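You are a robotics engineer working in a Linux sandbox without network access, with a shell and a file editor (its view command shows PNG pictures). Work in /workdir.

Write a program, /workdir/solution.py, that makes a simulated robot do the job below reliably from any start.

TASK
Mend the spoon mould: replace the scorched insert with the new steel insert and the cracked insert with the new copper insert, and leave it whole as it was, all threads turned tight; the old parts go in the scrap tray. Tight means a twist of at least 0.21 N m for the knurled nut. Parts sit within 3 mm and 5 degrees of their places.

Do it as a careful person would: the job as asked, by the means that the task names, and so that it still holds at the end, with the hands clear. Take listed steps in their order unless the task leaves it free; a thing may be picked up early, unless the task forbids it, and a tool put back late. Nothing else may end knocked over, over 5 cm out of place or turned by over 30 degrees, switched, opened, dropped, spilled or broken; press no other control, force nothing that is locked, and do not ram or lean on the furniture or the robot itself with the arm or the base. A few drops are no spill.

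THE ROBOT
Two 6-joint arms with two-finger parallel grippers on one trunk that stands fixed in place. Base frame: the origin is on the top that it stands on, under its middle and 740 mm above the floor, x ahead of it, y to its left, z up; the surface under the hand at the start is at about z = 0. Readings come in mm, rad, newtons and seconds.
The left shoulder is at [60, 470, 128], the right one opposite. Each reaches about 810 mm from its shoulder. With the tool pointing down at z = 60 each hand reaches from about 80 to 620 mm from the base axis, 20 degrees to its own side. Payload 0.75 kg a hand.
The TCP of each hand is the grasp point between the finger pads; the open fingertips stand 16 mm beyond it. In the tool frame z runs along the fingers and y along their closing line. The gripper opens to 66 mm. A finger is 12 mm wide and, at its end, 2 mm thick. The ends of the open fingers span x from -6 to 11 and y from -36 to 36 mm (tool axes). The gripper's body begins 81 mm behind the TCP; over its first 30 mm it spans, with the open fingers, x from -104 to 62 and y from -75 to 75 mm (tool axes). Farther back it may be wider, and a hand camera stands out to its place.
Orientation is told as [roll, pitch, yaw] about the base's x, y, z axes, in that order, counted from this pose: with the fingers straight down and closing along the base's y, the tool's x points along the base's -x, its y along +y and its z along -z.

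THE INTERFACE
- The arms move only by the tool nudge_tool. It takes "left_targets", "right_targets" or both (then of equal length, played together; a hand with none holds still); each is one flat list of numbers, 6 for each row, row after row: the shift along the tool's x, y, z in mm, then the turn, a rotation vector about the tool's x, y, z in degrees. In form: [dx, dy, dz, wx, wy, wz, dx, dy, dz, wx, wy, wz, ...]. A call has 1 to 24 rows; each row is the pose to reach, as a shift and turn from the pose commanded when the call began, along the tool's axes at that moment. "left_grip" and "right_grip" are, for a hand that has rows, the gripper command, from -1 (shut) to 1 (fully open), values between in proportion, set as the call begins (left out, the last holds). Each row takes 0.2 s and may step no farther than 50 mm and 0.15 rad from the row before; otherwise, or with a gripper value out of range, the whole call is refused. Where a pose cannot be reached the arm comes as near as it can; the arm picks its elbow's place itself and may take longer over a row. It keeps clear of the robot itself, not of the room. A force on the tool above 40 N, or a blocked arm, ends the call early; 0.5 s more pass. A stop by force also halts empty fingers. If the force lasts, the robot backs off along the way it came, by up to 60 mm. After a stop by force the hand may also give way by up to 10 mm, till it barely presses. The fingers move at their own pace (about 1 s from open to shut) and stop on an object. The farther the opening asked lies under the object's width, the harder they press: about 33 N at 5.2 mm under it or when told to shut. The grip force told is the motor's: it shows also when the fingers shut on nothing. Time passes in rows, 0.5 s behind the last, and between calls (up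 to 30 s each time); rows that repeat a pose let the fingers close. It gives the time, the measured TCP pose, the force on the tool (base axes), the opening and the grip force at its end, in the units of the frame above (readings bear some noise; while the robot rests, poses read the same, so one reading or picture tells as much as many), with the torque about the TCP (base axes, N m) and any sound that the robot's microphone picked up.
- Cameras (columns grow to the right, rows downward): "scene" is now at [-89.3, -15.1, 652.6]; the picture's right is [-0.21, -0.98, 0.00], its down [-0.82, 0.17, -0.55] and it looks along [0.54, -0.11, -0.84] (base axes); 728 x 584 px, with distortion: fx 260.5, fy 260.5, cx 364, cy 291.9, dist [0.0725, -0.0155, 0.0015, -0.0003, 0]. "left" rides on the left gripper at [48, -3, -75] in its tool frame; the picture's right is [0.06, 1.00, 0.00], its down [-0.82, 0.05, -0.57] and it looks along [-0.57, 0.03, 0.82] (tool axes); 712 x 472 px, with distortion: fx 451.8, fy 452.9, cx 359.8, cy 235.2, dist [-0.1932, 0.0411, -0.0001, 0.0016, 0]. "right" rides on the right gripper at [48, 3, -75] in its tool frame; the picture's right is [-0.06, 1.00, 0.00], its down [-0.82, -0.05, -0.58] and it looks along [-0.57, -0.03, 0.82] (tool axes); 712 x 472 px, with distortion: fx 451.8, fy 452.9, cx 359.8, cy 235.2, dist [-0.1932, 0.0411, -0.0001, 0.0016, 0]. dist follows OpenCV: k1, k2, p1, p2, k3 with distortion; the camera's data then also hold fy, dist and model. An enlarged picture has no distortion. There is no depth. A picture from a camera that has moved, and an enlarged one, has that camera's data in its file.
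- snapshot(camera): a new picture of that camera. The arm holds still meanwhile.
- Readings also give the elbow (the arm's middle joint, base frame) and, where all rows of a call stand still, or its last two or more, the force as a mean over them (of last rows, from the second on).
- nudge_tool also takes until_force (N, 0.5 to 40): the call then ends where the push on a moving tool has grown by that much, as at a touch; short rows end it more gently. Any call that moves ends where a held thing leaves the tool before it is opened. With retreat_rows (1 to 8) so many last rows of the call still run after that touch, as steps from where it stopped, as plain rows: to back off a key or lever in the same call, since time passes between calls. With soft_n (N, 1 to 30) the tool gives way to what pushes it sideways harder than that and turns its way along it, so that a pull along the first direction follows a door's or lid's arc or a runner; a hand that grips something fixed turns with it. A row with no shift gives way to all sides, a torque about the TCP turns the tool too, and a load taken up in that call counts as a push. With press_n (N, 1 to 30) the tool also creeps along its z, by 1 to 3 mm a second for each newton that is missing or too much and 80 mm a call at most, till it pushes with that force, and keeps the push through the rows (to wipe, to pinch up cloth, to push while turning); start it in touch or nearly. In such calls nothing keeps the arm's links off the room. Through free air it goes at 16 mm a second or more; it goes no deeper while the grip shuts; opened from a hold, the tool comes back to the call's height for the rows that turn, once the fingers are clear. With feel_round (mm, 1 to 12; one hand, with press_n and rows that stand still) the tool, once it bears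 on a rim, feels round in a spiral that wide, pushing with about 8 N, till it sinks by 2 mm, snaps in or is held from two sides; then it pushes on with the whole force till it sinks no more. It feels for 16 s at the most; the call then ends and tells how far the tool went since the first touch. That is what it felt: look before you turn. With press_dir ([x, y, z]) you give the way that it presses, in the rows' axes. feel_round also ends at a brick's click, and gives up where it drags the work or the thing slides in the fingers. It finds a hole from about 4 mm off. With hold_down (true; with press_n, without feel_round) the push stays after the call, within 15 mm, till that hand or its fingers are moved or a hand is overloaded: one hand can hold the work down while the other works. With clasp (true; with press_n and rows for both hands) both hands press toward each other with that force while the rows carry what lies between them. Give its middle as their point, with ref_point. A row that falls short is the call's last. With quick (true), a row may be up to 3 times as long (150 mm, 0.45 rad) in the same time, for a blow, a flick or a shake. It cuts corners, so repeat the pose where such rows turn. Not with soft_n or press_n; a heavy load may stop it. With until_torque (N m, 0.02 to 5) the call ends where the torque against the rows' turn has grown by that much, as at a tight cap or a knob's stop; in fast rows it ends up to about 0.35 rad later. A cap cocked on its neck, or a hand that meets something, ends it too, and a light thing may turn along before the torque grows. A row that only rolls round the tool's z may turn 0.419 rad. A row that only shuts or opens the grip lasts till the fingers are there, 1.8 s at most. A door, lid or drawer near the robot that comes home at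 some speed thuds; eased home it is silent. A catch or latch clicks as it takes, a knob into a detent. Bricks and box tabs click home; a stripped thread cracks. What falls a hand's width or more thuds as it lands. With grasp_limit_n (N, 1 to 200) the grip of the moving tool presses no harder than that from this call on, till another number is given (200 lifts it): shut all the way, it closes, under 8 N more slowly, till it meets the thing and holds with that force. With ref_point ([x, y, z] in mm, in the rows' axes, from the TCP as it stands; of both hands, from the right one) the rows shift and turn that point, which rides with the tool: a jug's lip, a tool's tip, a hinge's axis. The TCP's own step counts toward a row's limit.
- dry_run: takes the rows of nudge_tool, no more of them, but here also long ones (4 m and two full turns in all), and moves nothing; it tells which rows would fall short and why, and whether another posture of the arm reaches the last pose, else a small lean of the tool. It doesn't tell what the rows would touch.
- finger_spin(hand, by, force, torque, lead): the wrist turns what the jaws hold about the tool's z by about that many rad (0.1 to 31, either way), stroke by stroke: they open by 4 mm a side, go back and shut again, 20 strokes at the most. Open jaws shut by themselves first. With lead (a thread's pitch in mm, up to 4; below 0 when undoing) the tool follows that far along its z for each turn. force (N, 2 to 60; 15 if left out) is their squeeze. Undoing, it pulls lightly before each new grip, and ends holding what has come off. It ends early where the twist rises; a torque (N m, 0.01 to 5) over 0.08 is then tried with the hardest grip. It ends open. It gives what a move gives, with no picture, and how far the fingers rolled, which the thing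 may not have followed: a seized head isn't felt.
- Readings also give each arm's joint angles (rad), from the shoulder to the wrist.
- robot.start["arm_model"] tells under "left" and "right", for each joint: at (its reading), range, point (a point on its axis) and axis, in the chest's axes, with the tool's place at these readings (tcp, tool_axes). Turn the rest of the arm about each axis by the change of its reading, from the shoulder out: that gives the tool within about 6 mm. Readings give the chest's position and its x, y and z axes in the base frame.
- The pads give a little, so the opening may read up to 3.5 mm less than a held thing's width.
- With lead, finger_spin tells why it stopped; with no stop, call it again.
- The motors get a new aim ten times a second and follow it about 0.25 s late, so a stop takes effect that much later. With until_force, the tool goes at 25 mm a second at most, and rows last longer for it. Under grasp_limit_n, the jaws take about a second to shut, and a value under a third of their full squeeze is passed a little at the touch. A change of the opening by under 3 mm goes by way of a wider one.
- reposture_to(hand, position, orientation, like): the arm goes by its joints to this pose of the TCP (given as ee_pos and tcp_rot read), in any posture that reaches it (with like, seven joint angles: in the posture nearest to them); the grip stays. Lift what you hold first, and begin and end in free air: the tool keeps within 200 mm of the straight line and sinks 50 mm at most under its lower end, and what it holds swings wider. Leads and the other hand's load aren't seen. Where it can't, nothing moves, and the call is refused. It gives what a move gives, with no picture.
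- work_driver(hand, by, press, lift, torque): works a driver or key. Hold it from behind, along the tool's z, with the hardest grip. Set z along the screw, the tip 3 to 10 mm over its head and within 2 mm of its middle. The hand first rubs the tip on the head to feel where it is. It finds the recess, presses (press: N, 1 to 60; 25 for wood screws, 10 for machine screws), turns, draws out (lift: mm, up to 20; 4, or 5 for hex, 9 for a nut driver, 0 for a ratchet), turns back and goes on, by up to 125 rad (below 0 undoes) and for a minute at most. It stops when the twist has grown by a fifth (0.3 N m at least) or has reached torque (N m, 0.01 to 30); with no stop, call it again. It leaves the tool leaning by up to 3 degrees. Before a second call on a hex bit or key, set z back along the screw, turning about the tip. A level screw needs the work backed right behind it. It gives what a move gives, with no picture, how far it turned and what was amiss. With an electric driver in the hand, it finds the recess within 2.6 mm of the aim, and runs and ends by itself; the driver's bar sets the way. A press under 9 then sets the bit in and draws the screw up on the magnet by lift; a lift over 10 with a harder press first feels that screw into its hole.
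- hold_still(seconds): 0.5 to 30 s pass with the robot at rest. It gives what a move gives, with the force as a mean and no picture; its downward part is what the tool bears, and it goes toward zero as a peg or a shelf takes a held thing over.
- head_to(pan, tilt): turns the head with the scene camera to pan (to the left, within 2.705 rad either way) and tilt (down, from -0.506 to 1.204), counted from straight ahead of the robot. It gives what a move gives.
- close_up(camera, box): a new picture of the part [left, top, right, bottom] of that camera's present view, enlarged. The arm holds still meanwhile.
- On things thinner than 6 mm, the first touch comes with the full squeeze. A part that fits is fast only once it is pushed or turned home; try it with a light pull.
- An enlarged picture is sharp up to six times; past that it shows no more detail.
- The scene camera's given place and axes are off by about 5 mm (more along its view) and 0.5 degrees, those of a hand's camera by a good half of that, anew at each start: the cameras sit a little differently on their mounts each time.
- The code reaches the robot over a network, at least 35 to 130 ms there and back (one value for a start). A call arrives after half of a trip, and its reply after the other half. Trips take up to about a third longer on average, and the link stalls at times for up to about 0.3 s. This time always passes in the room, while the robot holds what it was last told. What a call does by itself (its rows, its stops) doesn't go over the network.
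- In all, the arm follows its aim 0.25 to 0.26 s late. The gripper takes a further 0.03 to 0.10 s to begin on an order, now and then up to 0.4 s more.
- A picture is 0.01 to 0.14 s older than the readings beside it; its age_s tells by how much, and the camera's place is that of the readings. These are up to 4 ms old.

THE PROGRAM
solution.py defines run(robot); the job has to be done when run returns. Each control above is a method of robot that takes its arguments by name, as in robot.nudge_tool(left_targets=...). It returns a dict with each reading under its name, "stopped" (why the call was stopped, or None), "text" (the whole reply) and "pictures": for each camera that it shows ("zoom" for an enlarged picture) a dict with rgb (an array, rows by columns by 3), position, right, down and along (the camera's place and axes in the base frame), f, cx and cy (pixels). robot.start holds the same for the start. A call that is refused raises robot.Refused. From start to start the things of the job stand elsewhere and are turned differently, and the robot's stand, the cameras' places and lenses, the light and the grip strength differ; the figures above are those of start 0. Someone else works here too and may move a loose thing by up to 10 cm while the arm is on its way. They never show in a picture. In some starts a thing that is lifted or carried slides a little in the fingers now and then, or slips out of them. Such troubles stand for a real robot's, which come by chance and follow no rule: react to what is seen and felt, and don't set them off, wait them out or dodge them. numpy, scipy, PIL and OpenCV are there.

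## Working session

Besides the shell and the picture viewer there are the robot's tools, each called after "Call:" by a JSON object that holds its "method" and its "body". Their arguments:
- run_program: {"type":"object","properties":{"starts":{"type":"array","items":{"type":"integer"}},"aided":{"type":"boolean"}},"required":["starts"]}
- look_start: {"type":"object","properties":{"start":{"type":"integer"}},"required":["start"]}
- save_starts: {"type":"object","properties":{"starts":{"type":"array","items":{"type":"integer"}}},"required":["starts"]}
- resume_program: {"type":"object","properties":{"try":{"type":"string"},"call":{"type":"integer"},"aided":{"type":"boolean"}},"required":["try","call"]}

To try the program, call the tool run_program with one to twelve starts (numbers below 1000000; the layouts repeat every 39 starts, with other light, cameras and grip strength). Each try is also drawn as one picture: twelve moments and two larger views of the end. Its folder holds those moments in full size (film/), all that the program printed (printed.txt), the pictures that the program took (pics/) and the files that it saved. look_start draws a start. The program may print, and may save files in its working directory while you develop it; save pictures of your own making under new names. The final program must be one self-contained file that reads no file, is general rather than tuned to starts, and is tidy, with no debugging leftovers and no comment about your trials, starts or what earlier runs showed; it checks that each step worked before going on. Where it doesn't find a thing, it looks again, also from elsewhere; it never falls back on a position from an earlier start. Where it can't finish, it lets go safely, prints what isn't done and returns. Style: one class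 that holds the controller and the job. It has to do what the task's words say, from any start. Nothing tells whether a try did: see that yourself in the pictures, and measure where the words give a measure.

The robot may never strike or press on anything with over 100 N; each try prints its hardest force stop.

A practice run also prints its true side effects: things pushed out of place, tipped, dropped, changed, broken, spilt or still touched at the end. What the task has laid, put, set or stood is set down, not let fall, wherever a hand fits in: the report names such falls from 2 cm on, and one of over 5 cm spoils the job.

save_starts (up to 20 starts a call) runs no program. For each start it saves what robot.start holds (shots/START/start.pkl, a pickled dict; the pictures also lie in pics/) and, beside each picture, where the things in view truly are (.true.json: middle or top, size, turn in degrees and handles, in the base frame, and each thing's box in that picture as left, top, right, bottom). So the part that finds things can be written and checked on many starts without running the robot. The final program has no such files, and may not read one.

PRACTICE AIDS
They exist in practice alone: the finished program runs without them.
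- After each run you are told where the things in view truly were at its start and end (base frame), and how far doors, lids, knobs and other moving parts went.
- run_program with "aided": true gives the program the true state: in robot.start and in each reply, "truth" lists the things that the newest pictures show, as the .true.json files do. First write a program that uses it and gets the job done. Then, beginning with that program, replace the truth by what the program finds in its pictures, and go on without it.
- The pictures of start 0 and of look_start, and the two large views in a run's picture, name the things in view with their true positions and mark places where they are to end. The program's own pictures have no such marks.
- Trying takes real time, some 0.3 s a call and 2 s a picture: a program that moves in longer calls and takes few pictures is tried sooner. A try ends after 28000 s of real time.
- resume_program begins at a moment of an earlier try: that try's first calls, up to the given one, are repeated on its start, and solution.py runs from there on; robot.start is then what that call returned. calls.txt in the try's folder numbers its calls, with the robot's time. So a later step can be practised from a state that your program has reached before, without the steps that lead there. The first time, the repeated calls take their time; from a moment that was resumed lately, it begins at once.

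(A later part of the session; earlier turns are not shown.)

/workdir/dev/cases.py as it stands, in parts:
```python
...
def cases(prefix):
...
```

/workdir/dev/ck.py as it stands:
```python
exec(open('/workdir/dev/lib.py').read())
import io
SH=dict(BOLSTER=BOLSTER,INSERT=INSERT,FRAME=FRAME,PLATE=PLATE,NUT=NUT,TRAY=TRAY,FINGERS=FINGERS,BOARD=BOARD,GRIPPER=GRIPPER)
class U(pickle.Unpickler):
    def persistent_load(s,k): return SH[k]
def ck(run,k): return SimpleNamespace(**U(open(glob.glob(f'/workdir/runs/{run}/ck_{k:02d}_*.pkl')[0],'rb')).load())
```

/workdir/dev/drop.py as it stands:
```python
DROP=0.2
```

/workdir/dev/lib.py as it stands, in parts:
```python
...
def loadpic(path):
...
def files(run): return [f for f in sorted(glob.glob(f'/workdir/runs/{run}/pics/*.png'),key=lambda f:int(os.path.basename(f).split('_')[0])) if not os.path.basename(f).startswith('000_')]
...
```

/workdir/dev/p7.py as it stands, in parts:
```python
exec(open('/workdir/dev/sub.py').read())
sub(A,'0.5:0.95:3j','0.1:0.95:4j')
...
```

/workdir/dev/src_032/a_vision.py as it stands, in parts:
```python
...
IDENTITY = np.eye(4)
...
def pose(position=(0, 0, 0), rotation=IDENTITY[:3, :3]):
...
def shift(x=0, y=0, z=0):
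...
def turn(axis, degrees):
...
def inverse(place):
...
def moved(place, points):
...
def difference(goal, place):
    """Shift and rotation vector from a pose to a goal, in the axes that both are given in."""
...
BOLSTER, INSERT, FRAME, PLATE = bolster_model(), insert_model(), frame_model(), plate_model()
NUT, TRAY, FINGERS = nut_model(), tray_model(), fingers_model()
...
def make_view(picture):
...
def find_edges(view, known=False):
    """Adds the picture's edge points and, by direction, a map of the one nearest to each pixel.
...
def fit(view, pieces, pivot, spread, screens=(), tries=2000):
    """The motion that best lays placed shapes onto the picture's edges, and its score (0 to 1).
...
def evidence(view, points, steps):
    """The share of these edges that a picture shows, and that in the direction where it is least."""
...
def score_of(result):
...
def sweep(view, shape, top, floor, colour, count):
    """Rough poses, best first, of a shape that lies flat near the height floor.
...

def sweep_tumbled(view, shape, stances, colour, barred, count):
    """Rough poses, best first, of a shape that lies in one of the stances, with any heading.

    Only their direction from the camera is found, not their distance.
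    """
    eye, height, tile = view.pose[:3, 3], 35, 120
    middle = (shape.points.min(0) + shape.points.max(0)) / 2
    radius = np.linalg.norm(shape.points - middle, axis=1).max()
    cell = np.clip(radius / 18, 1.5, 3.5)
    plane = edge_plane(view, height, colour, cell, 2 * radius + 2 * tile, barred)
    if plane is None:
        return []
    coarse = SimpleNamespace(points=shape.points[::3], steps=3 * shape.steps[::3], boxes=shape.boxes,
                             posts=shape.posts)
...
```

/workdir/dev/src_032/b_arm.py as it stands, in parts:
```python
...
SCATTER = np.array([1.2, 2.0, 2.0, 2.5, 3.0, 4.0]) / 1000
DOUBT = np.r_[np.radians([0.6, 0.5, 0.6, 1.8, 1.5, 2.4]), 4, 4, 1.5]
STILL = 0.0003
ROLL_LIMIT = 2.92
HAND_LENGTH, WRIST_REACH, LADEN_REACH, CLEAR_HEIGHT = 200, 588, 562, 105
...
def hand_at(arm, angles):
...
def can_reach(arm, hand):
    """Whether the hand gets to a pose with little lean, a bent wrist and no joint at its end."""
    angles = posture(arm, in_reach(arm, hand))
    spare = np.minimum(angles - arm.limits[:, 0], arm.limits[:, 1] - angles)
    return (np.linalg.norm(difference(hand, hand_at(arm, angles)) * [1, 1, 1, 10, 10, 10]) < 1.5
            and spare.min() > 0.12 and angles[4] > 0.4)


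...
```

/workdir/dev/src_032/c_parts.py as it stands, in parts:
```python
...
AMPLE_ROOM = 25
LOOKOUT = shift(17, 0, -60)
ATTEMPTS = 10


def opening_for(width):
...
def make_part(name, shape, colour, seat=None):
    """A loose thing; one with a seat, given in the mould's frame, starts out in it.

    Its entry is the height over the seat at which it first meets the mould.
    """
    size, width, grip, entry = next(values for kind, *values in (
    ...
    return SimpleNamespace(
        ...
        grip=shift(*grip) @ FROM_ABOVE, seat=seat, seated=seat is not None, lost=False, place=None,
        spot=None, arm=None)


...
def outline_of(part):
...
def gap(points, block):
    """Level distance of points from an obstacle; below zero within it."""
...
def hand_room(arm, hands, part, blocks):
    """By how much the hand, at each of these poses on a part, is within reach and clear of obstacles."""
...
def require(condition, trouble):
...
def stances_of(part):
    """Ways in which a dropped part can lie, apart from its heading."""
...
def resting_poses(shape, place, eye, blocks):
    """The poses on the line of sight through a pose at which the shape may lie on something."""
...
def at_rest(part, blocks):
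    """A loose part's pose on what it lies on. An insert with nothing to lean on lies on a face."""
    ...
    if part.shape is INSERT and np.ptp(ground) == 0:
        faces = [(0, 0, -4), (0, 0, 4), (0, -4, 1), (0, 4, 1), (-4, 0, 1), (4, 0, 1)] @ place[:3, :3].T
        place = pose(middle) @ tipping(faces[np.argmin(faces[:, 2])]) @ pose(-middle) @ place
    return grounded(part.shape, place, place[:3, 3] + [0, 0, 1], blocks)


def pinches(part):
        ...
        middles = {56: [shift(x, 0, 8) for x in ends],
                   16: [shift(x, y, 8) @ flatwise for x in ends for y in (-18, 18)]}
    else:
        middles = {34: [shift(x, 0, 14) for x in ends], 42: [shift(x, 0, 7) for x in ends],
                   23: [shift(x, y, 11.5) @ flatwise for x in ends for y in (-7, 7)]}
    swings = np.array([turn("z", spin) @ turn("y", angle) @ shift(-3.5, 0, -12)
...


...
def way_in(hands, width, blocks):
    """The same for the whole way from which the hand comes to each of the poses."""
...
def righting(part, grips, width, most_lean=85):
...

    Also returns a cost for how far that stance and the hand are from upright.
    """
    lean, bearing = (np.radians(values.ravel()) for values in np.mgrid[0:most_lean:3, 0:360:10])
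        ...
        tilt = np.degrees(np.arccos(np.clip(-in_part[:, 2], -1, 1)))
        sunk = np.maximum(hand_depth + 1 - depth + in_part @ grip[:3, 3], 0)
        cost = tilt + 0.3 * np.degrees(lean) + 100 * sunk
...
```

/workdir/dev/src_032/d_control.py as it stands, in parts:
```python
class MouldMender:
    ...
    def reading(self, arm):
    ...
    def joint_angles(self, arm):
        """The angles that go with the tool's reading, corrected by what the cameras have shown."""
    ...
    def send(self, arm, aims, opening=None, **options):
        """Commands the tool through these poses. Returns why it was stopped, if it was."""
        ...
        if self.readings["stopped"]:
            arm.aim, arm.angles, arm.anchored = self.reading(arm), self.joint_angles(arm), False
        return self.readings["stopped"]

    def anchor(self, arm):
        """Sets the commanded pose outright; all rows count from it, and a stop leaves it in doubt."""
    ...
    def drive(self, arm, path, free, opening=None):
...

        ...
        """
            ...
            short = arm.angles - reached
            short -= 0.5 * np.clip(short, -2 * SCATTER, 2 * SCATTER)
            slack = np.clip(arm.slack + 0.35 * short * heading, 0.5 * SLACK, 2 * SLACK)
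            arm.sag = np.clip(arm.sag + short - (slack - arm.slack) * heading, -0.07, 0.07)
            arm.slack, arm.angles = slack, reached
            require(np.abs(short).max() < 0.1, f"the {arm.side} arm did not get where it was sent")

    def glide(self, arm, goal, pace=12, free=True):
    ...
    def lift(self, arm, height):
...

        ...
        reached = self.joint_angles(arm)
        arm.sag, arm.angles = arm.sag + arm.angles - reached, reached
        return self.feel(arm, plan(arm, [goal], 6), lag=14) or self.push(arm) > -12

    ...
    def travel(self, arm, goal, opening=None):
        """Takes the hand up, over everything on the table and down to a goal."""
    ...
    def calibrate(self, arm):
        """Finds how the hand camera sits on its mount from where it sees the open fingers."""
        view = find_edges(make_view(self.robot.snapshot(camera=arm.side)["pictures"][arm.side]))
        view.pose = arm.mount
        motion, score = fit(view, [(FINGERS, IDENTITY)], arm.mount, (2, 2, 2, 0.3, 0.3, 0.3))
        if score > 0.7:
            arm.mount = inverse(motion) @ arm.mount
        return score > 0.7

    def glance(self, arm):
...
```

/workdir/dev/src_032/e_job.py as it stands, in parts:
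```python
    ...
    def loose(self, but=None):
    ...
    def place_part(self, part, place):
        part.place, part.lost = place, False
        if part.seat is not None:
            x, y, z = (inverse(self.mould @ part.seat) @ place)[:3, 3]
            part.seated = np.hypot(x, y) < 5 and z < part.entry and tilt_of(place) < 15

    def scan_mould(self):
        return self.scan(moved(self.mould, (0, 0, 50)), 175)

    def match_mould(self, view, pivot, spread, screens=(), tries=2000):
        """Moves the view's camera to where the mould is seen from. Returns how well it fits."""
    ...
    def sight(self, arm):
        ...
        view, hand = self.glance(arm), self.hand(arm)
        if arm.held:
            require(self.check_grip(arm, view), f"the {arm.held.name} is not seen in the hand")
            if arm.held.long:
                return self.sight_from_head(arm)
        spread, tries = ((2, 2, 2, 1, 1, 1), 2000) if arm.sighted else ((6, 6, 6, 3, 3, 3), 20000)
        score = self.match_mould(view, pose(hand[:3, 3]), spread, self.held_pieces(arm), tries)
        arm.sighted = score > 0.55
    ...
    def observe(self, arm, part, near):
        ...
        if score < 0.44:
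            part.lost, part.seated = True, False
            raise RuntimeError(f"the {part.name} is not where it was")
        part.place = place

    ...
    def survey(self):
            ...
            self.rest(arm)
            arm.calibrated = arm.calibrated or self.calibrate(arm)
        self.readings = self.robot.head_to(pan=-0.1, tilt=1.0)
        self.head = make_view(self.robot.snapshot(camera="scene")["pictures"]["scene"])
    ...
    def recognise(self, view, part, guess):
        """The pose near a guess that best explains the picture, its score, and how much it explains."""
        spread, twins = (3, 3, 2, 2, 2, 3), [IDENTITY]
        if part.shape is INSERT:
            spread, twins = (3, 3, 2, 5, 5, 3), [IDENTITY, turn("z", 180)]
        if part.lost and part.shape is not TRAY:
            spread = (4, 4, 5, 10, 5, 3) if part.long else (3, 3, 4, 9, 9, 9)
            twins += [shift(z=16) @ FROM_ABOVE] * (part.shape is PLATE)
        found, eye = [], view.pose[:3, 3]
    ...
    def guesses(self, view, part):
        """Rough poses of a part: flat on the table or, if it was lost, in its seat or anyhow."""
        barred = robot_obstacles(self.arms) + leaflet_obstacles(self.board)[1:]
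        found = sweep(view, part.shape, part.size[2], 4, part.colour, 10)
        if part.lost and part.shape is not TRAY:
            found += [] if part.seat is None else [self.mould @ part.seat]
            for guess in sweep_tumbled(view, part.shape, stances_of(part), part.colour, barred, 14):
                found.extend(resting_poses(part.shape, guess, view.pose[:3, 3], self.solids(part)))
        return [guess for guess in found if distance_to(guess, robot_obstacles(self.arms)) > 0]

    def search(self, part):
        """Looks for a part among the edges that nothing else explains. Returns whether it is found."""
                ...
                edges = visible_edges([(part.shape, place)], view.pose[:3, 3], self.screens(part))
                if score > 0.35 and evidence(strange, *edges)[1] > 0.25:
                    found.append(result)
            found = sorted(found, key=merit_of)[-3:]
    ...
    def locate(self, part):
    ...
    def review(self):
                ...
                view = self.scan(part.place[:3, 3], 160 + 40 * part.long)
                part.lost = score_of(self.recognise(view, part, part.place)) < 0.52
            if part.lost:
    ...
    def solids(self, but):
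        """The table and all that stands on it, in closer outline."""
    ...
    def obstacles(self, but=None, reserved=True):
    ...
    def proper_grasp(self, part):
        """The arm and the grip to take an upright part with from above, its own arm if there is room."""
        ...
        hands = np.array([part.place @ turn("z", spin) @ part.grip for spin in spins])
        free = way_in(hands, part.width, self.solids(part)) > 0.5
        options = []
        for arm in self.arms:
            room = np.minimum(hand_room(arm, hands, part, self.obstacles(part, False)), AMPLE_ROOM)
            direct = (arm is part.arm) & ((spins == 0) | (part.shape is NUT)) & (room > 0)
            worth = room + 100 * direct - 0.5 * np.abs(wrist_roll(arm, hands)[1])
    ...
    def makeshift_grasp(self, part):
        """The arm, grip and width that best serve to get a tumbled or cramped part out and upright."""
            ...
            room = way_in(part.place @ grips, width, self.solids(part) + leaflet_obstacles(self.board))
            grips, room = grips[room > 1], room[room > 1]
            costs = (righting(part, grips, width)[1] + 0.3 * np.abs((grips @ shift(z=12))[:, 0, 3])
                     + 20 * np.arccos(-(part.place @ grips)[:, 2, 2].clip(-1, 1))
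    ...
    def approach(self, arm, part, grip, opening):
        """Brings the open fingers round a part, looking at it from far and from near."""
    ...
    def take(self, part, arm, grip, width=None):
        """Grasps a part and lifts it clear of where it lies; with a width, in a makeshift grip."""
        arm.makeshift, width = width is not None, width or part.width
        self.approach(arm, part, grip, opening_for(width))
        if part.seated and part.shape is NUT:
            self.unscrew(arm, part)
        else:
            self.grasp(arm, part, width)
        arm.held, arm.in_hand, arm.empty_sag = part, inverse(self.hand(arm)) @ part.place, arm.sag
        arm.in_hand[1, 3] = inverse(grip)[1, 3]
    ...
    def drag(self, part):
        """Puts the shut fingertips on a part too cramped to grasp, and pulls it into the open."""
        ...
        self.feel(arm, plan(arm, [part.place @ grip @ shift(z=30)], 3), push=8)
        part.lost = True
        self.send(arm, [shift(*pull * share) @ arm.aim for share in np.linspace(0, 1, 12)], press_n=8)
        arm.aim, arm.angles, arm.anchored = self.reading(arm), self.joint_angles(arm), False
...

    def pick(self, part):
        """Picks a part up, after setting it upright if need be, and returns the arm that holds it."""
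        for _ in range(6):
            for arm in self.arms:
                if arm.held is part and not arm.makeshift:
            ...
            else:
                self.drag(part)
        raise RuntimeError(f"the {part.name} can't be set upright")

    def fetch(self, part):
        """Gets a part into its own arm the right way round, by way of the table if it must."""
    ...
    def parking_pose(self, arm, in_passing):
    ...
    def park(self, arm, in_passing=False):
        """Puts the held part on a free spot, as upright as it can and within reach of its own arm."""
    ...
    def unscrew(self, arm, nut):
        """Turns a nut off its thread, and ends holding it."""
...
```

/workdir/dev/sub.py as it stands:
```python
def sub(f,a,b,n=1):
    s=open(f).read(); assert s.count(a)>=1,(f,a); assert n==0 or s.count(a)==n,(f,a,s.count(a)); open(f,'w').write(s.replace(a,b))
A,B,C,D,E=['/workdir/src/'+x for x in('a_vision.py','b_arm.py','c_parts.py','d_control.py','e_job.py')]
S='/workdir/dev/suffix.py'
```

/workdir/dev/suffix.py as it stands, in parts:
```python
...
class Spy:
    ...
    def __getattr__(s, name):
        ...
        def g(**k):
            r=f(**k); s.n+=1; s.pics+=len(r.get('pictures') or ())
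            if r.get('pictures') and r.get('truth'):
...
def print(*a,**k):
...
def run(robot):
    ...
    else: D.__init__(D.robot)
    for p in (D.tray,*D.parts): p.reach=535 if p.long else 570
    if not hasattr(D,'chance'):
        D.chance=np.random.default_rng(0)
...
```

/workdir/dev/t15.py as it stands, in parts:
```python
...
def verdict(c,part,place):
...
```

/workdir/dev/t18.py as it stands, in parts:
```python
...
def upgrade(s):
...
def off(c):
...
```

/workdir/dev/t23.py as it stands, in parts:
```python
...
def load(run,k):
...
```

```bash
cd /workdir; cat dev/t15.py | cut -c1-260; echo ------; cat dev/t18.py | cut -c1-260; echo -----; cat dev/t20.py | cut -c1-260
```

```text
exec(open('/workdir/dev/ck.py').read())
exec(open('/workdir/dev/cases.py').read().split("if __name__")[0].split('\n',1)[1])
exec(''.join(open(f).read() for f in sorted(glob.glob('/workdir/src/[de]_*.py'))))
cv2.setNumThreads(1)
def state(c):
    s=MouldMender.__new__(MouldMender); s.__dict__.update(vars(ck(c.run,c.k)))
    part=[p for p in s.parts if p.name==c.name][0]
    return s,part
def headview(s,c,n):
    v=loadpic(c.F[n-1]); v.pose=s.head_fix@v.pose; return find_edges(v)
def verdict(c,part,place):
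    mid=moved(place,(0,0,part.size[2]/2+4*(part.shape is PLATE))); t=tilt_of(place); dt=abs(t-c.t['tilt'])
    if part.shape is FRAME: dt=min(dt,abs(180-t-c.t['tilt']))
    d=mid-c.t['centre']
    return ('OK ' if np.linalg.norm(d)<16 and dt<9 else 'bad')+' d%s t%3.0f'%(d.round().astype(int),t)
if __name__=='__main__' and sys.argv[0].endswith('t15.py'):
  for n,c in enumerate([c for p in sys.argv[1].split(',') for c in cases(p)]):
    if n%int(sys.argv[3])!=int(sys.argv[2]) or c.t['tilt']<3: continue
    s,part=state(c); t0=time.time(); v=headview(s,c,c.first+1); b=without(v,s.things(part))
    G=sweep_tumbled(b,part.shape,stances_of(part),part.colour,robot_obstacles(s.arms)+leaflet_obstacles(s.board)[1:],14); t1=time.time()
    solids=s.solids(part); R=[]
    for i,g in enumerate(G):
        for g in brought_to_rest(part.shape,g,v.pose[:3,3],solids):
            sp=(4,4,4,10,5,3) if part.long else (3,3,3,9,9,9)
            pl,sc=max((refine(v,part.shape,g@turn('z',a),g@shift(z=part.size[2]/2),[sp],s.pieces(part),3000) for a in ((0,180) if part.shape is INSERT else (0,))),key=score_of)
            R.append((i,pl,sc,evidence(v,part.shape,pl,s.pieces(part)),evidence(b,part.shape,pl,s.pieces(part)),colour_share(v,part.colour,part.shape,pl),air(moved(pl,part.shape.points),solids).min(),verdict(c,part,pl)))
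    pickle.dump(R,open(f'/tmp/hyp_{c.run}_{c.k}.pkl','wb'))
    R.sort(key=lambda r:-(r[3][0]+r[3][1]-.9)*r[3][2])
    print(c.run[4:],c.k,c.name[:7],c.t['tilt'],'%.0f+%.0fs'%(t1-t0,time.time()-t1),*['| #%d %.2f %.2f %d m%.2f c%.2f a%.0f %s'%(r[0],*r[3],r[4][1],r[5],r[6],r[7]) for r in R[:1]],'| firstOK',next((k for k,r in enumerate(R) if verdict(c,part,r[1])[:2]=='OK'),No
------
exec(open('/workdir/dev/t15.py').read().split("if __name__=='__main__' and sys.argv[0].endswith('t15.py')")[0])
def upgrade(s):
    s.chance=np.random.default_rng(0)
    for p in (s.tray,*s.parts): p.reach=535 if p.long else 570
    for a in s.arms:
        if not hasattr(a,'width'): a.width=0; a.makeshift=False
    for b in s.relay:
        if not hasattr(b,'bottom'): b.bottom=-np.inf
class Off(MouldMender):
    def views(s,near=None):
        for k,n in enumerate((s.c.first+1,s.c.first)):
            s.used=k; yield headview(s,s.c,n),True
    def scan(s,centre,reach):
        if np.linalg.norm(np.subtract(centre,s.c.t['centre'])[:2])<90: return headview(s,s.c,s.c.first+2)
        return headview(s,s.c,(s.c.first+1,s.c.first)[s.used])
def off(c):
    s,part=state(c); s.__class__=Off; s.c=c; upgrade(s); return s,part
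if __name__=='__main__' and sys.argv[0].endswith('t18.py'):
  for n,c in enumerate([c for p in sys.argv[1].split(',') for c in cases(p)]):
    if n%int(sys.argv[3])!=int(sys.argv[2]): continue
    s,part=off(c); t0=time.time(); part.lost=True; part.seated=False
    ok=s.search(part); t1=time.time()
    print(c.run,c.k,c.name[:7],c.t['tilt'],'%.0fs'%(t1-t0),ok,s.used,verdict(c,part,part.place) if ok else '',flush=True)
    if ok: pickle.dump(part.place,open(f'/tmp/found_{c.run}_{c.k}.pkl','wb'))
-----
exec(open('/workdir/dev/t18.py').read().split("if __name__=='__main__' and sys.argv[0].endswith('t18.py')")[0])
for n,c in enumerate([c for p in sys.argv[1].split(',') for c in cases(p)]):
    if n%int(sys.argv[3])!=int(sys.argv[2]): continue
    f=f'/tmp/found_{c.run}_{c.k}.pkl'
    if not os.path.exists(f): continue
    s,part=off(c); t0=time.time(); pl=pickle.load(open(f,'rb')); s.place_part(part,pl)
    if verdict(c,part,part.place)[:2]!='OK' and c.run!='027_start7': continue
    s.place_part(part,grounded(part.shape,pl,s.head.pose[:3,3],s.solids(part)))
    out=['dz %.0f'%(moved(part.place,(0,0,part.size[2]/2+4*(part.shape is PLATE)))[2]-c.t['centre'][2])]
    for it in range(5):
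        g=s.proper_grasp(part)
        if g: out.append('PROPER '+g[0].side[0]); break
        g=s.makeshift_grasp(part)
        if not g: out.append('NONE'); break
        arm,grip,w=g; hand=part.place@grip
        arm.held,arm.in_hand,arm.makeshift,arm.width=part,inverse(grip),True,w; s.held_at=lambda a:part.place
        try: st=s.parking_pose(arm)
        except RuntimeError as e: out.append(str(e)); break
        arm.held=None
        out.append('%s w%d lean%.0f air%.1f -> t%.0f l%.0f'%(arm.side[0],w,tilt_of(hand@FROM_ABOVE),way_in(hand[None],w,s.solids(part))[0],tilt_of(st),tilt_of(st@grip@FROM_ABOVE)))
        t=tilt_of(st); ax=np.cross([0,0,1],st[:3,2]); ax/=np.linalg.norm(ax)+1e-9
        if t>135: out.append('STILL UPSIDE'); break
        to=(0 if t<40 else 47 if t<65 else 90) if part.shape is NUT else 0 if t<60 else 104
        R=pose(st[:3,3])@pose(rotation=Rotation.from_rotvec(ax*np.radians(to-t)).as_matrix())@pose(rotation=st[:3,:3])
        R[2,3]-=moved(R,part.shape.points)[:,2].min()-moved(st,part.shape.points)[:,2].min(); part.place=R
    print(c.run[4:],c.k,c.name[:7],c.t['tilt'],'%.0fs'%(time.time()-t0),' | '.join(out),flush=True)
```

```bash
cd /workdir; cat > dev/p11.py <<'EOF'
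exec(open('/workdir/dev/sub.py').read())
# 1 calibration
sub(D,'''        view = find_edges(make_view(self.robot.snapshot(camera=arm.side)["pictures"][arm.side]))
        view.pose = arm.mount
        motion, score = fit(view, [(FINGERS, IDENTITY)], arm.mount, (2, 2, 2, 0.3, 0.3, 0.3))
        if score > 0.7:
            arm.mount = inverse(motion) @ arm.mount
        return score > 0.7
''','''        fits, spread = [], (2, 2, 4, 0.3, 0.3, 0.3)
        for aside in (0, 40, -40):
            if aside:
                self.travel(arm, arm.rest @ turn("z", aside), 66)
            view = find_edges(make_view(self.robot.snapshot(camera=arm.side)["pictures"][arm.side]))
            view.pose = arm.mount
            fits.append(fit(view, [(FINGERS, IDENTITY)], arm.mount, spread, tries=30000))
            if score_of(fits[-1]) > 0.9:
                break
        motion, score = max(fits, key=score_of)
        require(score > 0.78, f"the {arm.side} camera does not see its fingers")
        arm.mount, arm.calibrated = inverse(motion) @ arm.mount, True
''')
sub(E,'''            arm.calibrated = arm.calibrated or self.calibrate(arm)
''','''            if not arm.calibrated:
                self.calibrate(arm)
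''')
# 2 sag
sub(D,'''            arm.aim, arm.angles, arm.anchored = self.reading(arm), self.joint_angles(arm), False
        return self.readings["stopped"]
''','''            self.start_afresh(arm)
        return self.readings["stopped"]

    def start_afresh(self, arm):
        """Goes on from where the arm is, after a call that did not end on its last row."""
        arm.aim, arm.angles, arm.anchored = self.reading(arm), self.joint_angles(arm), False
''')
sub(E,'''        arm.aim, arm.angles, arm.anchored = self.reading(arm), self.joint_angles(arm), False
''','''        self.start_afresh(arm)
''')
sub(D,'''            short -= 0.5 * np.clip(short, -2 * SCATTER, 2 * SCATTER)
''','''            if np.abs(short).max() > 0.08:
                self.start_afresh(arm)
                self.anchor(arm)
                raise RuntimeError(f"the {arm.side} arm did not get where it was sent")
            short -= 0.5 * np.clip(short, -2 * SCATTER, 2 * SCATTER)
''')
sub(D,'''(slack - arm.slack) * heading, -0.07, 0.07)
            arm.slack, arm.angles = slack, reached
            require(np.abs(short).max() < 0.1, f"the {arm.side} arm did not get where it was sent")
''','''(slack - arm.slack) * heading, -MOST_SAG, MOST_SAG)
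            arm.slack, arm.angles = slack, reached
''')
sub(D,'arm.sag, arm.angles = arm.sag + arm.angles - reached, reached','arm.sag, arm.angles = np.clip(arm.sag + arm.angles - reached, -MOST_SAG, MOST_SAG), reached')
sub(B,'STILL = 0.0003\n','STILL, MOST_SAG = 0.0003, 0.08\n')
sub(B,'''    """Whether the hand gets to a pose with little lean, a bent wrist and no joint at its end."""
''','''    """Whether the hand gets to a pose past the mast, with a bent wrist and no joint at its end."""
''')
sub(B,'''    return (np.linalg.norm(difference(hand, hand_at(arm, angles)) * [1, 1, 1, 10, 10, 10]) < 1.5
            and spare.min() > 0.12 and angles[4] > 0.4)
''','''    links = np.linspace(arm.shoulder, moved(hand, (0, 0, -HAND_LENGTH)))
    return (np.linalg.norm(difference(hand, hand_at(arm, angles)) * [1, 1, 1, 10, 10, 10]) < 1.5
            and spare.min() > 0.12 and angles[4] > 0.4 and np.hypot(*links.T[:2]).min() > 62)
''')
# 3 grasps
sub(C,'''                   16: [shift(x, y, 8) @ flatwise for x in ends for y in (-18, 18)]}
''','''                   16: [shift(x, y, 8) @ flatwise for x in ends for y in (-18, 18)]}
        if part.shape is FRAME:
            middles[20] = [shift(z=z) @ turn("z", 90) for z in (8, 11)]
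''')
sub(C,'spot=None, arm=None)','spot=None, arm=None, misses=0)')
sub(E,'''        free = way_in(hands, part.width, self.solids(part)) > 0.5
''','''        margin = 3 * part.misses
        free = way_in(hands, part.width, self.solids(part)) > 0.5 + margin
''')
sub(E,'''            room = np.minimum(hand_room(arm, hands, part, self.obstacles(part, False)), AMPLE_ROOM)
''','''            room = hand_room(arm, hands, part, self.obstacles(part, False)).clip(max=AMPLE_ROOM) - margin
''')
sub(E,'''            grips, room = grips[room > 1], room[room > 1]
''','''            grips, room = grips[room > 1 + part.misses], room[room > 1 + part.misses]
''')
sub(E,'''        self.approach(arm, part, grip, opening_for(width))
        if part.seated and part.shape is NUT:
            self.unscrew(arm, part)
        else:
            self.grasp(arm, part, width)
''','''        part.misses += 1
        self.approach(arm, part, grip, opening_for(width))
        if part.seated and part.shape is NUT:
            self.unscrew(arm, part)
        else:
            self.grasp(arm, part, width)
        part.misses = 0
''')
sub(E,'''        """Grasps a part and lifts it clear of where it lies; with a width, in a makeshift grip."""
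''','''        """Grasps a part and lifts it clear of where it lies; with a width, in a makeshift grip.

        After a miss, the part is sought anew and only grips with more room to spare are tried.
        """
''')
sub(E,'''            part.lost, part.seated = True, False
            raise RuntimeError(f"the {part.name} is not where it was")
''','''            part.lost, part.seated, part.misses = True, False, 0
            raise RuntimeError(f"the {part.name} is not where it was")
''')
sub(E,'part.lost = score_of(self.recognise(view, part, part.place)) < 0.52','part.lost = part.misses > 0 or score_of(self.recognise(view, part, part.place)) < 0.52')
sub(E,'''        part.lost = True
        self.send(arm, [shift(*pull * share)''','''        part.lost, part.misses = True, 0
        self.send(arm, [shift(*pull * share)''')
sub(E,'''    def pick(self, part):
        """Picks a part up, after setting it upright if need be, and returns the arm that holds it."""
        for _ in range(6):
''','''    def move_neighbour(self, part):
        """Takes away a loose part that cramps this one. Returns whether there was one to take."""
        points = moved(part.place, part.shape.points)
        for other in self.loose(part):
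            if not other.lost and gap(points, outline_of(other)).min() < 15:
                grasp = self.proper_grasp(other) or self.makeshift_grasp(other)
                if grasp:
                    part.lost = True
                    self.park(self.take(other, *grasp))
                    return True
        return False

    def pick(self, part):
        """Picks a part up, after setting it upright if need be, and returns the arm that holds it."""
        for count in range(7):
''')
sub(E,'''                if arm.held:
                    self.park(arm)
            if part.lost:
                self.locate(part)
''','''                if arm.held:
                    self.park(arm)
            require(count < 6, f"the {part.name} can't be set upright")
            if part.lost:
                self.locate(part)
''')
sub(E,'''            else:
                self.drag(part)
        raise RuntimeError(f"the {part.name} can't be set upright")
''','''            elif count % 3 != 1 or not self.move_neighbour(part):
                self.drag(part)
''')
# 4 search
sub(A,'def sweep_tumbled(view, shape, stances, colour, barred, count):','def sweep_tumbled(view, shape, height, stances, colour, barred, count):')
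sub(A,'''    Only their direction from the camera is found, not their distance.
''','''    Only their direction from the camera is found; their distance goes by the given height.
''')
sub(A,'eye, height, tile = view.pose[:3, 3], 35, 120','eye, tile = view.pose[:3, 3], 120')
sub(E,'''        """Rough poses of a part: flat on the table or, if it was lost, in its seat or anyhow."""
''','''        """Rough poses of a part: flat on the table or, if it was lost, anyhow and on anything."""
''')
sub(E,'''            found += [] if part.seat is None else [self.mould @ part.seat]
            for guess in sweep_tumbled(view, part.shape, stances_of(part), part.colour, barred, 14):
                found.extend(resting_poses(part.shape, guess, view.pose[:3, 3], self.solids(part)))
''','''            if part.seat is not None:
                found += [self.mould @ part.seat @ shift(z=z) for z in (0, part.entry)]
            stances, eye = stances_of(part), view.pose[:3, 3]
            for height, count in [(35, 14)] + [(85, 6)] * part.long:
                found += sweep(view, part.shape, part.size[2], height, part.colour, 3)
                for guess in sweep_tumbled(view, part.shape, height, stances, part.colour, barred, count):
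                    found.extend(resting_poses(part.shape, guess, eye, self.solids(part)))
''')
sub(E,'''                if score > 0.35 and evidence(strange, *edges)[1] > 0.25:
''','''                if part.long and score > 0.72 or score > 0.35 and evidence(strange, *edges)[1] > 0.25:
''')
# 5 righting
sub(C,'''        faces = [(0, 0, -4), (0, 0, 4), (0, -4, 1), (0, 4, 1), (-4, 0, 1), (4, 0, 1)] @ place[:3, :3].T
''','''        faces = np.vstack([(0, 0, -1), (0, 0, 1), INSERT_SIDES]) @ place[:3, :3].T
''')
sub(C,'ATTEMPTS = 10\n','INSERT_SIDES = np.array([(0, -4, 1), (0, 4, 1), (-4, 0, 1), (4, 0, 1)]) / 17 ** 0.5\nATTEMPTS = 10\n')
sub(C,'''    Also returns a cost for how far that stance and the hand are from upright.
''','''    Also returns a cost for how far that stance and the hand are from upright. An insert that
    would not fall upright is stood squarely on a side, lest it topple over.
''')
sub(C,'''        sunk = np.maximum(hand_depth''','''        if part.shape is INSERT:
            topples = (np.abs(in_part[:, :2]) * part.size[2] > -in_part[:, 2:] * part.size[:2]).any(1)
            askew = np.degrees(np.arccos((in_part @ INSERT_SIDES.T).max(1).clip(max=1)))
            tilt = np.where(topples, 100 + 2 * askew, tilt)
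        sunk = np.maximum(hand_depth''')
sub(S,"    for p in (D.tray,*D.parts): p.reach=535 if p.long else 570\n","    for p in (D.tray,*D.parts): p.reach=535 if p.long else 570; p.misses=getattr(p,'misses',0)\n")
sub(S,"            r=f(**k); s.n+=1;","            if time.time()-T0>4300: raise KeyError('out of real time')\n            r=f(**k); s.n+=1;")
sub('/workdir/dev/t18.py',"p.reach=535 if p.long else 570","p.reach=535 if p.long else 570; p.misses=0")
sub('/workdir/dev/t20.py',"s.parking_pose(arm)","s.parking_pose(arm,False)")
EOF
python dev/p11.py && python dev/build.py final && awk 'length>105{print FILENAME": "FNR": "length}' src/*.py
cat > dev/t32.py <<'EOF'
exec(open('/workdir/dev/lib.py').read())
np.set_printoptions(suppress=True,precision=2,linewidth=200)
rows=[]
for d in sorted(glob.glob('/workdir/runs/0[23]*')):
    if not os.path.exists(d+'/ck_00_0.pkl'): continue
    try: D=pickle.load(open(d+'/log.pkl','rb'))
    except Exception as e: continue
    fs=[f for f in D['fits'] if f['pieces'][0][0]=='FINGERS']
    for f,p in zip(fs,files(os.path.basename(d))[:2]):
        v=find_edges(loadpic(p)); v.pose=f['pose']
        mo,s=fit(v,[(FINGERS,IDENTITY)],f['pose'],(2,2,4,.3,.3,.3),tries=30000)
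        m=inverse(f['pose'])@inverse(mo)@f['pose']; ch=difference(inverse(mo),inverse(f['motion']))
        rows.append(np.r_[f['score'],s,m[:3,3],ch[:3],np.degrees(ch[3:])])
R=np.array(rows); print(len(R),'min old/new',R[:,0].min(),R[:,1].min(),'std',R[:,2:5].std(0)); print(R[np.argsort(R[:,0])[:4]]); print(R[np.argsort(R[:,1])[:3]]); print('change',np.abs(R[R[:,0]>.9,5:]).max(0))
EOF
python dev/t32.py
```

```text
src/e_job.py: 202: 106
144 min old/new 0.7090948107054061 0.937898701683579 std [1.69 1.6  2.94]
[[ 0.71  0.98  2.45 -1.31 -7.88  3.46  2.34 -7.38 -0.26  0.09 -0.48]
 [ 0.94  0.94 -0.69  2.23  4.26 -0.    0.    0.01  0.   -0.    0.  ]
 [ 0.95  0.95  1.55  1.43 -4.47  0.   -0.   -0.01 -0.    0.   -0.  ]
 [ 0.95  0.95 -1.1   1.    3.16 -0.    0.    0.01  0.   -0.    0.  ]]
[[ 0.94  0.94 -0.69  2.23  4.26 -0.    0.    0.01  0.   -0.    0.  ]
 [ 0.95  0.95 -1.1   1.    3.16 -0.    0.    0.01  0.   -0.    0.  ]
 [ 0.95  0.95  1.55  1.43 -4.47  0.   -0.   -0.01 -0.    0.   -0.  ]]
change [0.01 0.   0.04 0.01 0.01 0.  ]
```

```bash
cd /workdir; python - <<'EOF'
exec(open('/workdir/dev/sub.py').read())
sub(E,'''            for height, count in [(35, 14)] + [(85, 6)] * part.long:
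                found += sweep(view, part.shape, part.size[2], height, part.colour, 3)
                for guess in sweep_tumbled(view, part.shape, height, stances, part.colour, barred, count):
''','''            for z, count in [(35, 14)] + [(85, 6)] * part.long:
                found += sweep(view, part.shape, part.size[2], z, part.colour, 3)
                for guess in sweep_tumbled(view, part.shape, z, stances, part.colour, barred, count):
''')
EOF
cat dev/ck.py | head -20; cat dev/cases.py | cut -c1-220 | head -30
cat > dev/t33.py <<'EOF'
exec(open('/workdir/dev/lib.py').read())
rng=np.random.default_rng(1); bad=0
for run in ('032_start129','032_start125','032_start118'):
    D=pickle.load(open(f'/workdir/runs/{run}/log.pkl','rb')); f=[f for f in D['fits'] if f['pieces'][0][0]=='FINGERS'][1]
    v=find_edges(loadpic(files(run)[1])); true=inverse(f['motion'])@f['pose']; out=[]
    for k in range(14):
        d=rng.normal(size=3); d=d/np.linalg.norm(d)*4*np.array([1.65,1.65,2.9])
        v.pose=true@shift(*d); mo,s=fit(v,[(FINGERS,IDENTITY)],v.pose,(2,2,4,.3,.3,.3),tries=30000); out.append('%.2f'%s)
    print(run,out)
EOF
python dev/t33.py
```

```text
exec(open('/workdir/dev/lib.py').read())
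import io
SH=dict(BOLSTER=BOLSTER,INSERT=INSERT,FRAME=FRAME,PLATE=PLATE,NUT=NUT,TRAY=TRAY,FINGERS=FINGERS,BOARD=BOARD,GRIPPER=GRIPPER)
class U(pickle.Unpickler):
    def persistent_load(s,k): return SH[k]
def ck(run,k): return SimpleNamespace(**U(open(glob.glob(f'/workdir/runs/{run}/ck_{k:02d}_*.pkl')[0],'rb')).load())
exec(open('/workdir/dev/ck.py').read())
import re
def cases(prefix):
    for run in runs(prefix):
        for l in open(f'/workdir/runs/{run}/log.txt'):
            m=re.search(r'CASE (\d+) (.*) pics (\d+) (\d+) (\{.*)',l)
            if m: yield SimpleNamespace(run=run,k=int(m[1]),name=m[2],first=int(m[3]),last=int(m[4]),t=json.loads(m[5]),F=files(run))
if __name__=='__main__' and len(sys.argv)>1 and sys.argv[0].endswith('cases.py'):
    ims=[]
    for c in cases(sys.argv[1]):
        if len(sys.argv)>2 and not re.search(sys.argv[2],c.name): continue
        for n in (c.last-1,c.last):
            v=loadpic(c.F[n-1]); u=pixels_of(v,[c.t['centre']])[0]
            r=(c.t['size'][0]*.6+22)*v.focal[0]/np.linalg.norm(v.pose[:3,3]-c.t['centre'])
            im=cv2.getRectSubPix(np.ascontiguousarray(v.rgb[:,:,::-1]),(int(2*r),int(2*r)),tuple(u.astype(float)))
            im=cv2.resize(im,(220,220),interpolation=cv2.INTER_CUBIC)
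            if 'nut' in c.name: im=(255*(im/255.)**.55).astype(np.uint8)
            ims.append(label(im,'%s/%d t%d'%(c.run[9:],c.k,c.t['tilt'])))
    sheet(ims,6)
032_start129 ['0.94', '0.94', '0.94', '0.94', '0.94', '0.94', '0.94', '0.94', '0.94', '0.94', '0.94', '0.94', '0.94', '0.94']
032_start125 ['0.95', '0.95', '0.95', '0.95', '0.95', '0.95', '0.95', '0.95', '0.95', '0.95', '0.95', '0.95', '0.95', '0.95']
032_start118 ['0.97', '0.97', '0.97', '0.97', '0.97', '0.97', '0.97', '0.97', '0.97', '0.97', '0.97', '0.97', '0.97', '0.97']
```

```bash
cd /workdir; cat > dev/t34.py <<'EOF'
exec(open('/workdir/dev/t18.py').read().split("if __name__=='__main__' and sys.argv[0].endswith('t18.py')")[0])
class Off2(MouldMender):
    def views(s,near=None): yield s.scan(0,0),True
    def scan(s,centre,reach):
        v=loadpic(s.F[s.n-1]); v.pose=s.head_fix@v.pose; return find_edges(v)
def load(run,k,name,n):
    s=Off2.__new__(Off2); s.__dict__.update(vars(ck(run,k))); upgrade(s); s.F=files(run); s.n=n
    part=[p for p in s.parts if p.name==name][0]; part.lost,part.seated=True,False; return s,part
def six(A): return '%s %s'%(A[:3,3],np.degrees(Rotation.from_matrix(A[:3,:3]).as_euler('xyz')))
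CASES=[('032_start121',11,'retainer frame',151),('032_start121',11,'retainer frame',178),('032_start117',11,'retainer frame',117),('032_start124',5,'retainer frame',79),('032_start124',5,'retainer frame',163),('032_start122',7,'scorched insert',None)]
if sys.argv[0].endswith('t34.py'):
  for run,k,name,n in CASES[int(sys.argv[1])::2]:
    if n is None: n=int([l for l in open(f'/workdir/runs/{run}/log.txt') if 'SEARCH '+name in l][1].split()[2][1:])-3
    s,part=load(run,k,name,n); t=time.time(); ok=s.search(part); print(run,n,ok,'%.0fs'%(time.time()-t),six(inverse(s.mould)@part.place),'seated',part.seated,flush=True)
    if not part.seated:
        part.place=at_rest(part,s.solids(part))
        for part.misses in (0,1,2):
            t=time.time(); g=s.proper_grasp(part) or s.makeshift_grasp(part)
            print('   misses',part.misses,g and (g[0].side,six(g[1]),g[2:],'air %.1f'%way_in((part.place@g[1])[None],(*g,part.width)[2],s.solids(part))[0]),'%.0fs'%(time.time()-t),flush=True)
        part.misses=0
        for o in s.loose(part):
            d=gap(moved(part.place,part.shape.points),outline_of(o)).min()
            if d<15: g=s.proper_grasp(o) or s.makeshift_grasp(o); print('   neighbour',o.name,'%.0f'%d,g and (g[0].side,six(g[1]),g[2:]))
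EOF
python dev/t34.py 0 > /tmp/a.txt 2>&1 & python dev/t34.py 1 > /tmp/b.txt 2>&1; wait; cat /tmp/a.txt /tmp/b.txt | cut -c1-200
```

```text
032_start121 151 True 31s [ 3.1 -2.7 79.4] [0.5 0.2 0.5] seated True
032_start117 117 True 34s [  14.3 -111.2    0.2] [  9.3  -0.3 -12.3] seated False
   misses 0 ('right', '[ 0.   3.5 23. ] [180.   0. -90.]', (20,), 'air 5.9') 1s
   misses 1 ('right', '[ 0.   5.5 22.2] [180. -10. -90.]', (20,), 'air 6.6') 1s
   misses 2 ('right', '[ 0.   3.5 23. ] [180.   0. -90.]', (20,), 'air 5.9') 0s
   neighbour right nut 1 ('right', '[ 0.  0. 19.] [180.   0.   0.]', ())
   neighbour sprue plate -6 None
032_start124 163 True 40s [-111.9  -89.3   -5.8] [-0.2 -0.3  1. ] seated False
   misses 0 ('left', '[ 0.   3.5 23. ] [180.   0. -90.]', (20,), 'air 6.9') 0s
   misses 1 ('left', '[ 0.   3.5 23. ] [180.   0. -90.]', (20,), 'air 6.9') 0s
   misses 2 ('left', '[ 0.   3.5 23. ] [180.   0. -90.]', (20,), 'air 6.9') 0s
   neighbour sprue plate -11 ('left', '[ 3.  -0.  19.5] [180.   0. 180.]', ())
032_start121 178 True 31s [-0.3 -1.6 30.5] [-1.   0.1  0.1] seated True
032_start124 79 True 32s [ 30.5 -96.9   8.3] [-25.9  -0.8   6.4] seated False
   misses 0 ('right', '[-0.  -5.5 22.2] [180. -10.  90.]', (20,), 'air 4.6') 0s
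   misses 1 ('right', '[-0.  -5.5 22.2] [180. -10.  90.]', (20,), 'air 4.6') 1s
   misses 2 ('right', '[-0.  -3.5 23. ] [180.   0.  90.]', (20,), 'air 5.7') 1s
   neighbour sprue plate -24 None
032_start122 76 True 17s [  -1.  -114.8   23.3] [155.7   3.2 176.3] seated False
   misses 0 None 0s
   misses 1 None 0s
   misses 2 None 0s
   neighbour sprue plate -2 ('right', '[-25.5   0.   20. ] [180.   0.  -0.]', (56,))
```

```bash
cd /workdir; grep -l CASE runs/*/log.txt | cut -c6-8 | uniq -c; grep -h CASE runs/*/log.txt | grep -c -E "frame|plate"; sed -i "s/    if n%int(sys.argv\[3\])!=int(sys.argv\[2\]): continue\n    s,part=off/X/" dev/t18.py; cat > dev/t35.py <<'EOF'
exec(open('/workdir/dev/t18.py').read().split("if __name__=='__main__' and sys.argv[0].endswith('t18.py')")[0])
C=[c for p in sys.argv[1].split(',') for c in cases(p) if re.search(sys.argv[3],c.name)]
for c in C[int(sys.argv[2])::2]:
    s,part=off(c); t0=time.time(); part.lost=True; part.seated=False
    ok=s.search(part); t1=time.time()
    print(c.run,c.k,c.name[:7],c.t['tilt'],'%.0fs'%(t1-t0),ok,s.used,verdict(c,part,part.place) if ok else '',flush=True)
EOF
P=$(grep -l CASE runs/*/log.txt | cut -c6-8 | uniq | paste -sd,); timeout 500 python dev/t35.py $P 0 "frame|plate" > /tmp/a.txt 2>&1 & timeout 500 python dev/t35.py $P 1 "frame|plate" > /tmp/b.txt 2>&1; wait; cat /tmp/a.txt /tmp/b.txt | cut -c1-200
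```

```text
      6 026
      6 027
14
027_start1 34 retaine 176 40s True 0 OK  d[-3  2  6] t  4
027_start1 36 sprue p 0 38s True 0 bad d[-1  1 -6] t179
027_start3 34 retaine 13 41s True 0 OK  d[2 7 0] t 12
027_start4 34 retaine 57 39s True 0 OK  d[-8 -9  1] t 57
027_start7 33 retaine 5 41s True 0 OK  d[7 5 1] t  5
027_start7 35 sprue p 18 31s True 0 OK  d[ 7  5 -1] t 16
027_start10 34 sprue p 6 49s True 0 OK  d[-4 13 -1] t  6
027_start1 35 sprue p 0 45s True 0 bad d[-1  1 -6] t179
027_start1 37 sprue p 0 38s True 0 bad d[-1  1 -6] t179
027_start3 35 sprue p 8 38s True 0 OK  d[ 3  6 -2] t  7
027_start4 35 sprue p 162 36s True 0 OK  d[-7 -9  1] t159
027_start7 34 sprue p 0 32s True 0 OK  d[ 9  6 -1] t  0
027_start10 33 retaine 53 43s True 0 OK  d[-4 12  0] t 53
027_start18 34 retaine 11 41s True 0 OK  d[-8  1  4] t 13
```

```bash
cd /workdir; grep CASE runs/027_start1/log.txt | grep -E "plate|frame" | cut -c1-330; ls /tmp/found_027_start1_3[4-7].pkl; python - <<'EOF'
import pickle,numpy as np
for k in (35,36,37):
    try: print(np.round(pickle.load(open(f'/tmp/found_027_start1_{k}.pkl','rb')),2)[:3])
    except Exception as e: print(e)
EOF
python dev/cases.py 027 plate
```

```text
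 368   507 p67 CASE 34 retainer frame pics 64 67 {"name": "retainer frame", "centre": [159.0, -165.0, 28.0], "size": [240.0, 56.0, 16.0], "yaw": -91.0, "tilt": 176, "foot_top_z": [10.0, 45.0]}
 379   526 p72 CASE 35 sprue plate pics 69 72 {"name": "sprue plate", "centre": [158.0, -90.0, 13.0], "size": [240.0, 56.0, 25.0], "yaw": -90.0, "tilt": 0, "foot_top_z": [0.0, 25.0]}
 391   546 p77 CASE 36 sprue plate pics 74 77 {"name": "sprue plate", "centre": [158.0, -90.0, 13.0], "size": [240.0, 56.0, 25.0], "yaw": -90.0, "tilt": 0, "foot_top_z": [0.0, 25.0]}
 403   566 p82 CASE 37 sprue plate pics 79 82 {"name": "sprue plate", "centre": [158.0, -90.0, 13.0], "size": [240.0, 56.0, 25.0], "yaw": -90.0, "tilt": 0, "foot_top_z": [0.0, 25.0]}
/tmp/found_027_start1_34.pkl
/tmp/found_027_start1_35.pkl
/tmp/found_027_start1_36.pkl
/tmp/found_027_start1_37.pkl
[[-1.0000e-02 -1.0000e+00 -1.0000e-02  1.5873e+02]
 [-1.0000e+00  1.0000e-02 -1.0000e-02 -8.9280e+01]
 [ 1.0000e-02  1.0000e-02 -1.0000e+00  1.4420e+01]]
[[-1.0000e-02 -1.0000e+00 -1.0000e-02  1.5872e+02]
 [-1.0000e+00  1.0000e-02 -1.0000e-02 -8.9280e+01]
 [ 1.0000e-02  1.0000e-02 -1.0000e+00  1.4430e+01]]
[[-1.0000e-02 -1.0000e+00 -1.0000e-02  1.5873e+02]
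 [-1.0000e+00  1.0000e-02 -1.0000e-02 -8.9280e+01]
 [ 1.0000e-02  1.0000e-02 -1.0000e+00  1.4410e+01]]
```

View /workdir/dev/m.png

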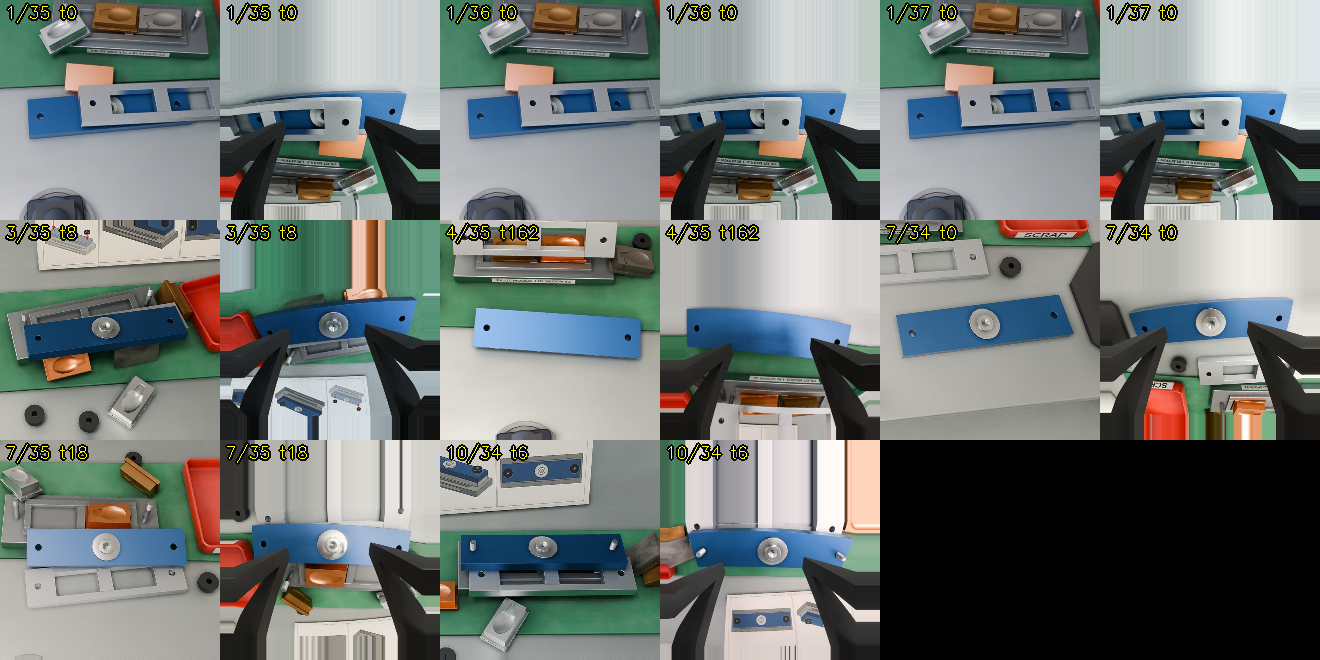

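```bash
cd /workdir; awk 'length>105{print FILENAME": "FNR": "length}' src/*.py; python dev/build.py dev 99 dev/drop.py; rm -rf dev/src_033; cp -r src dev/src_033
```

```text
(no output)
```

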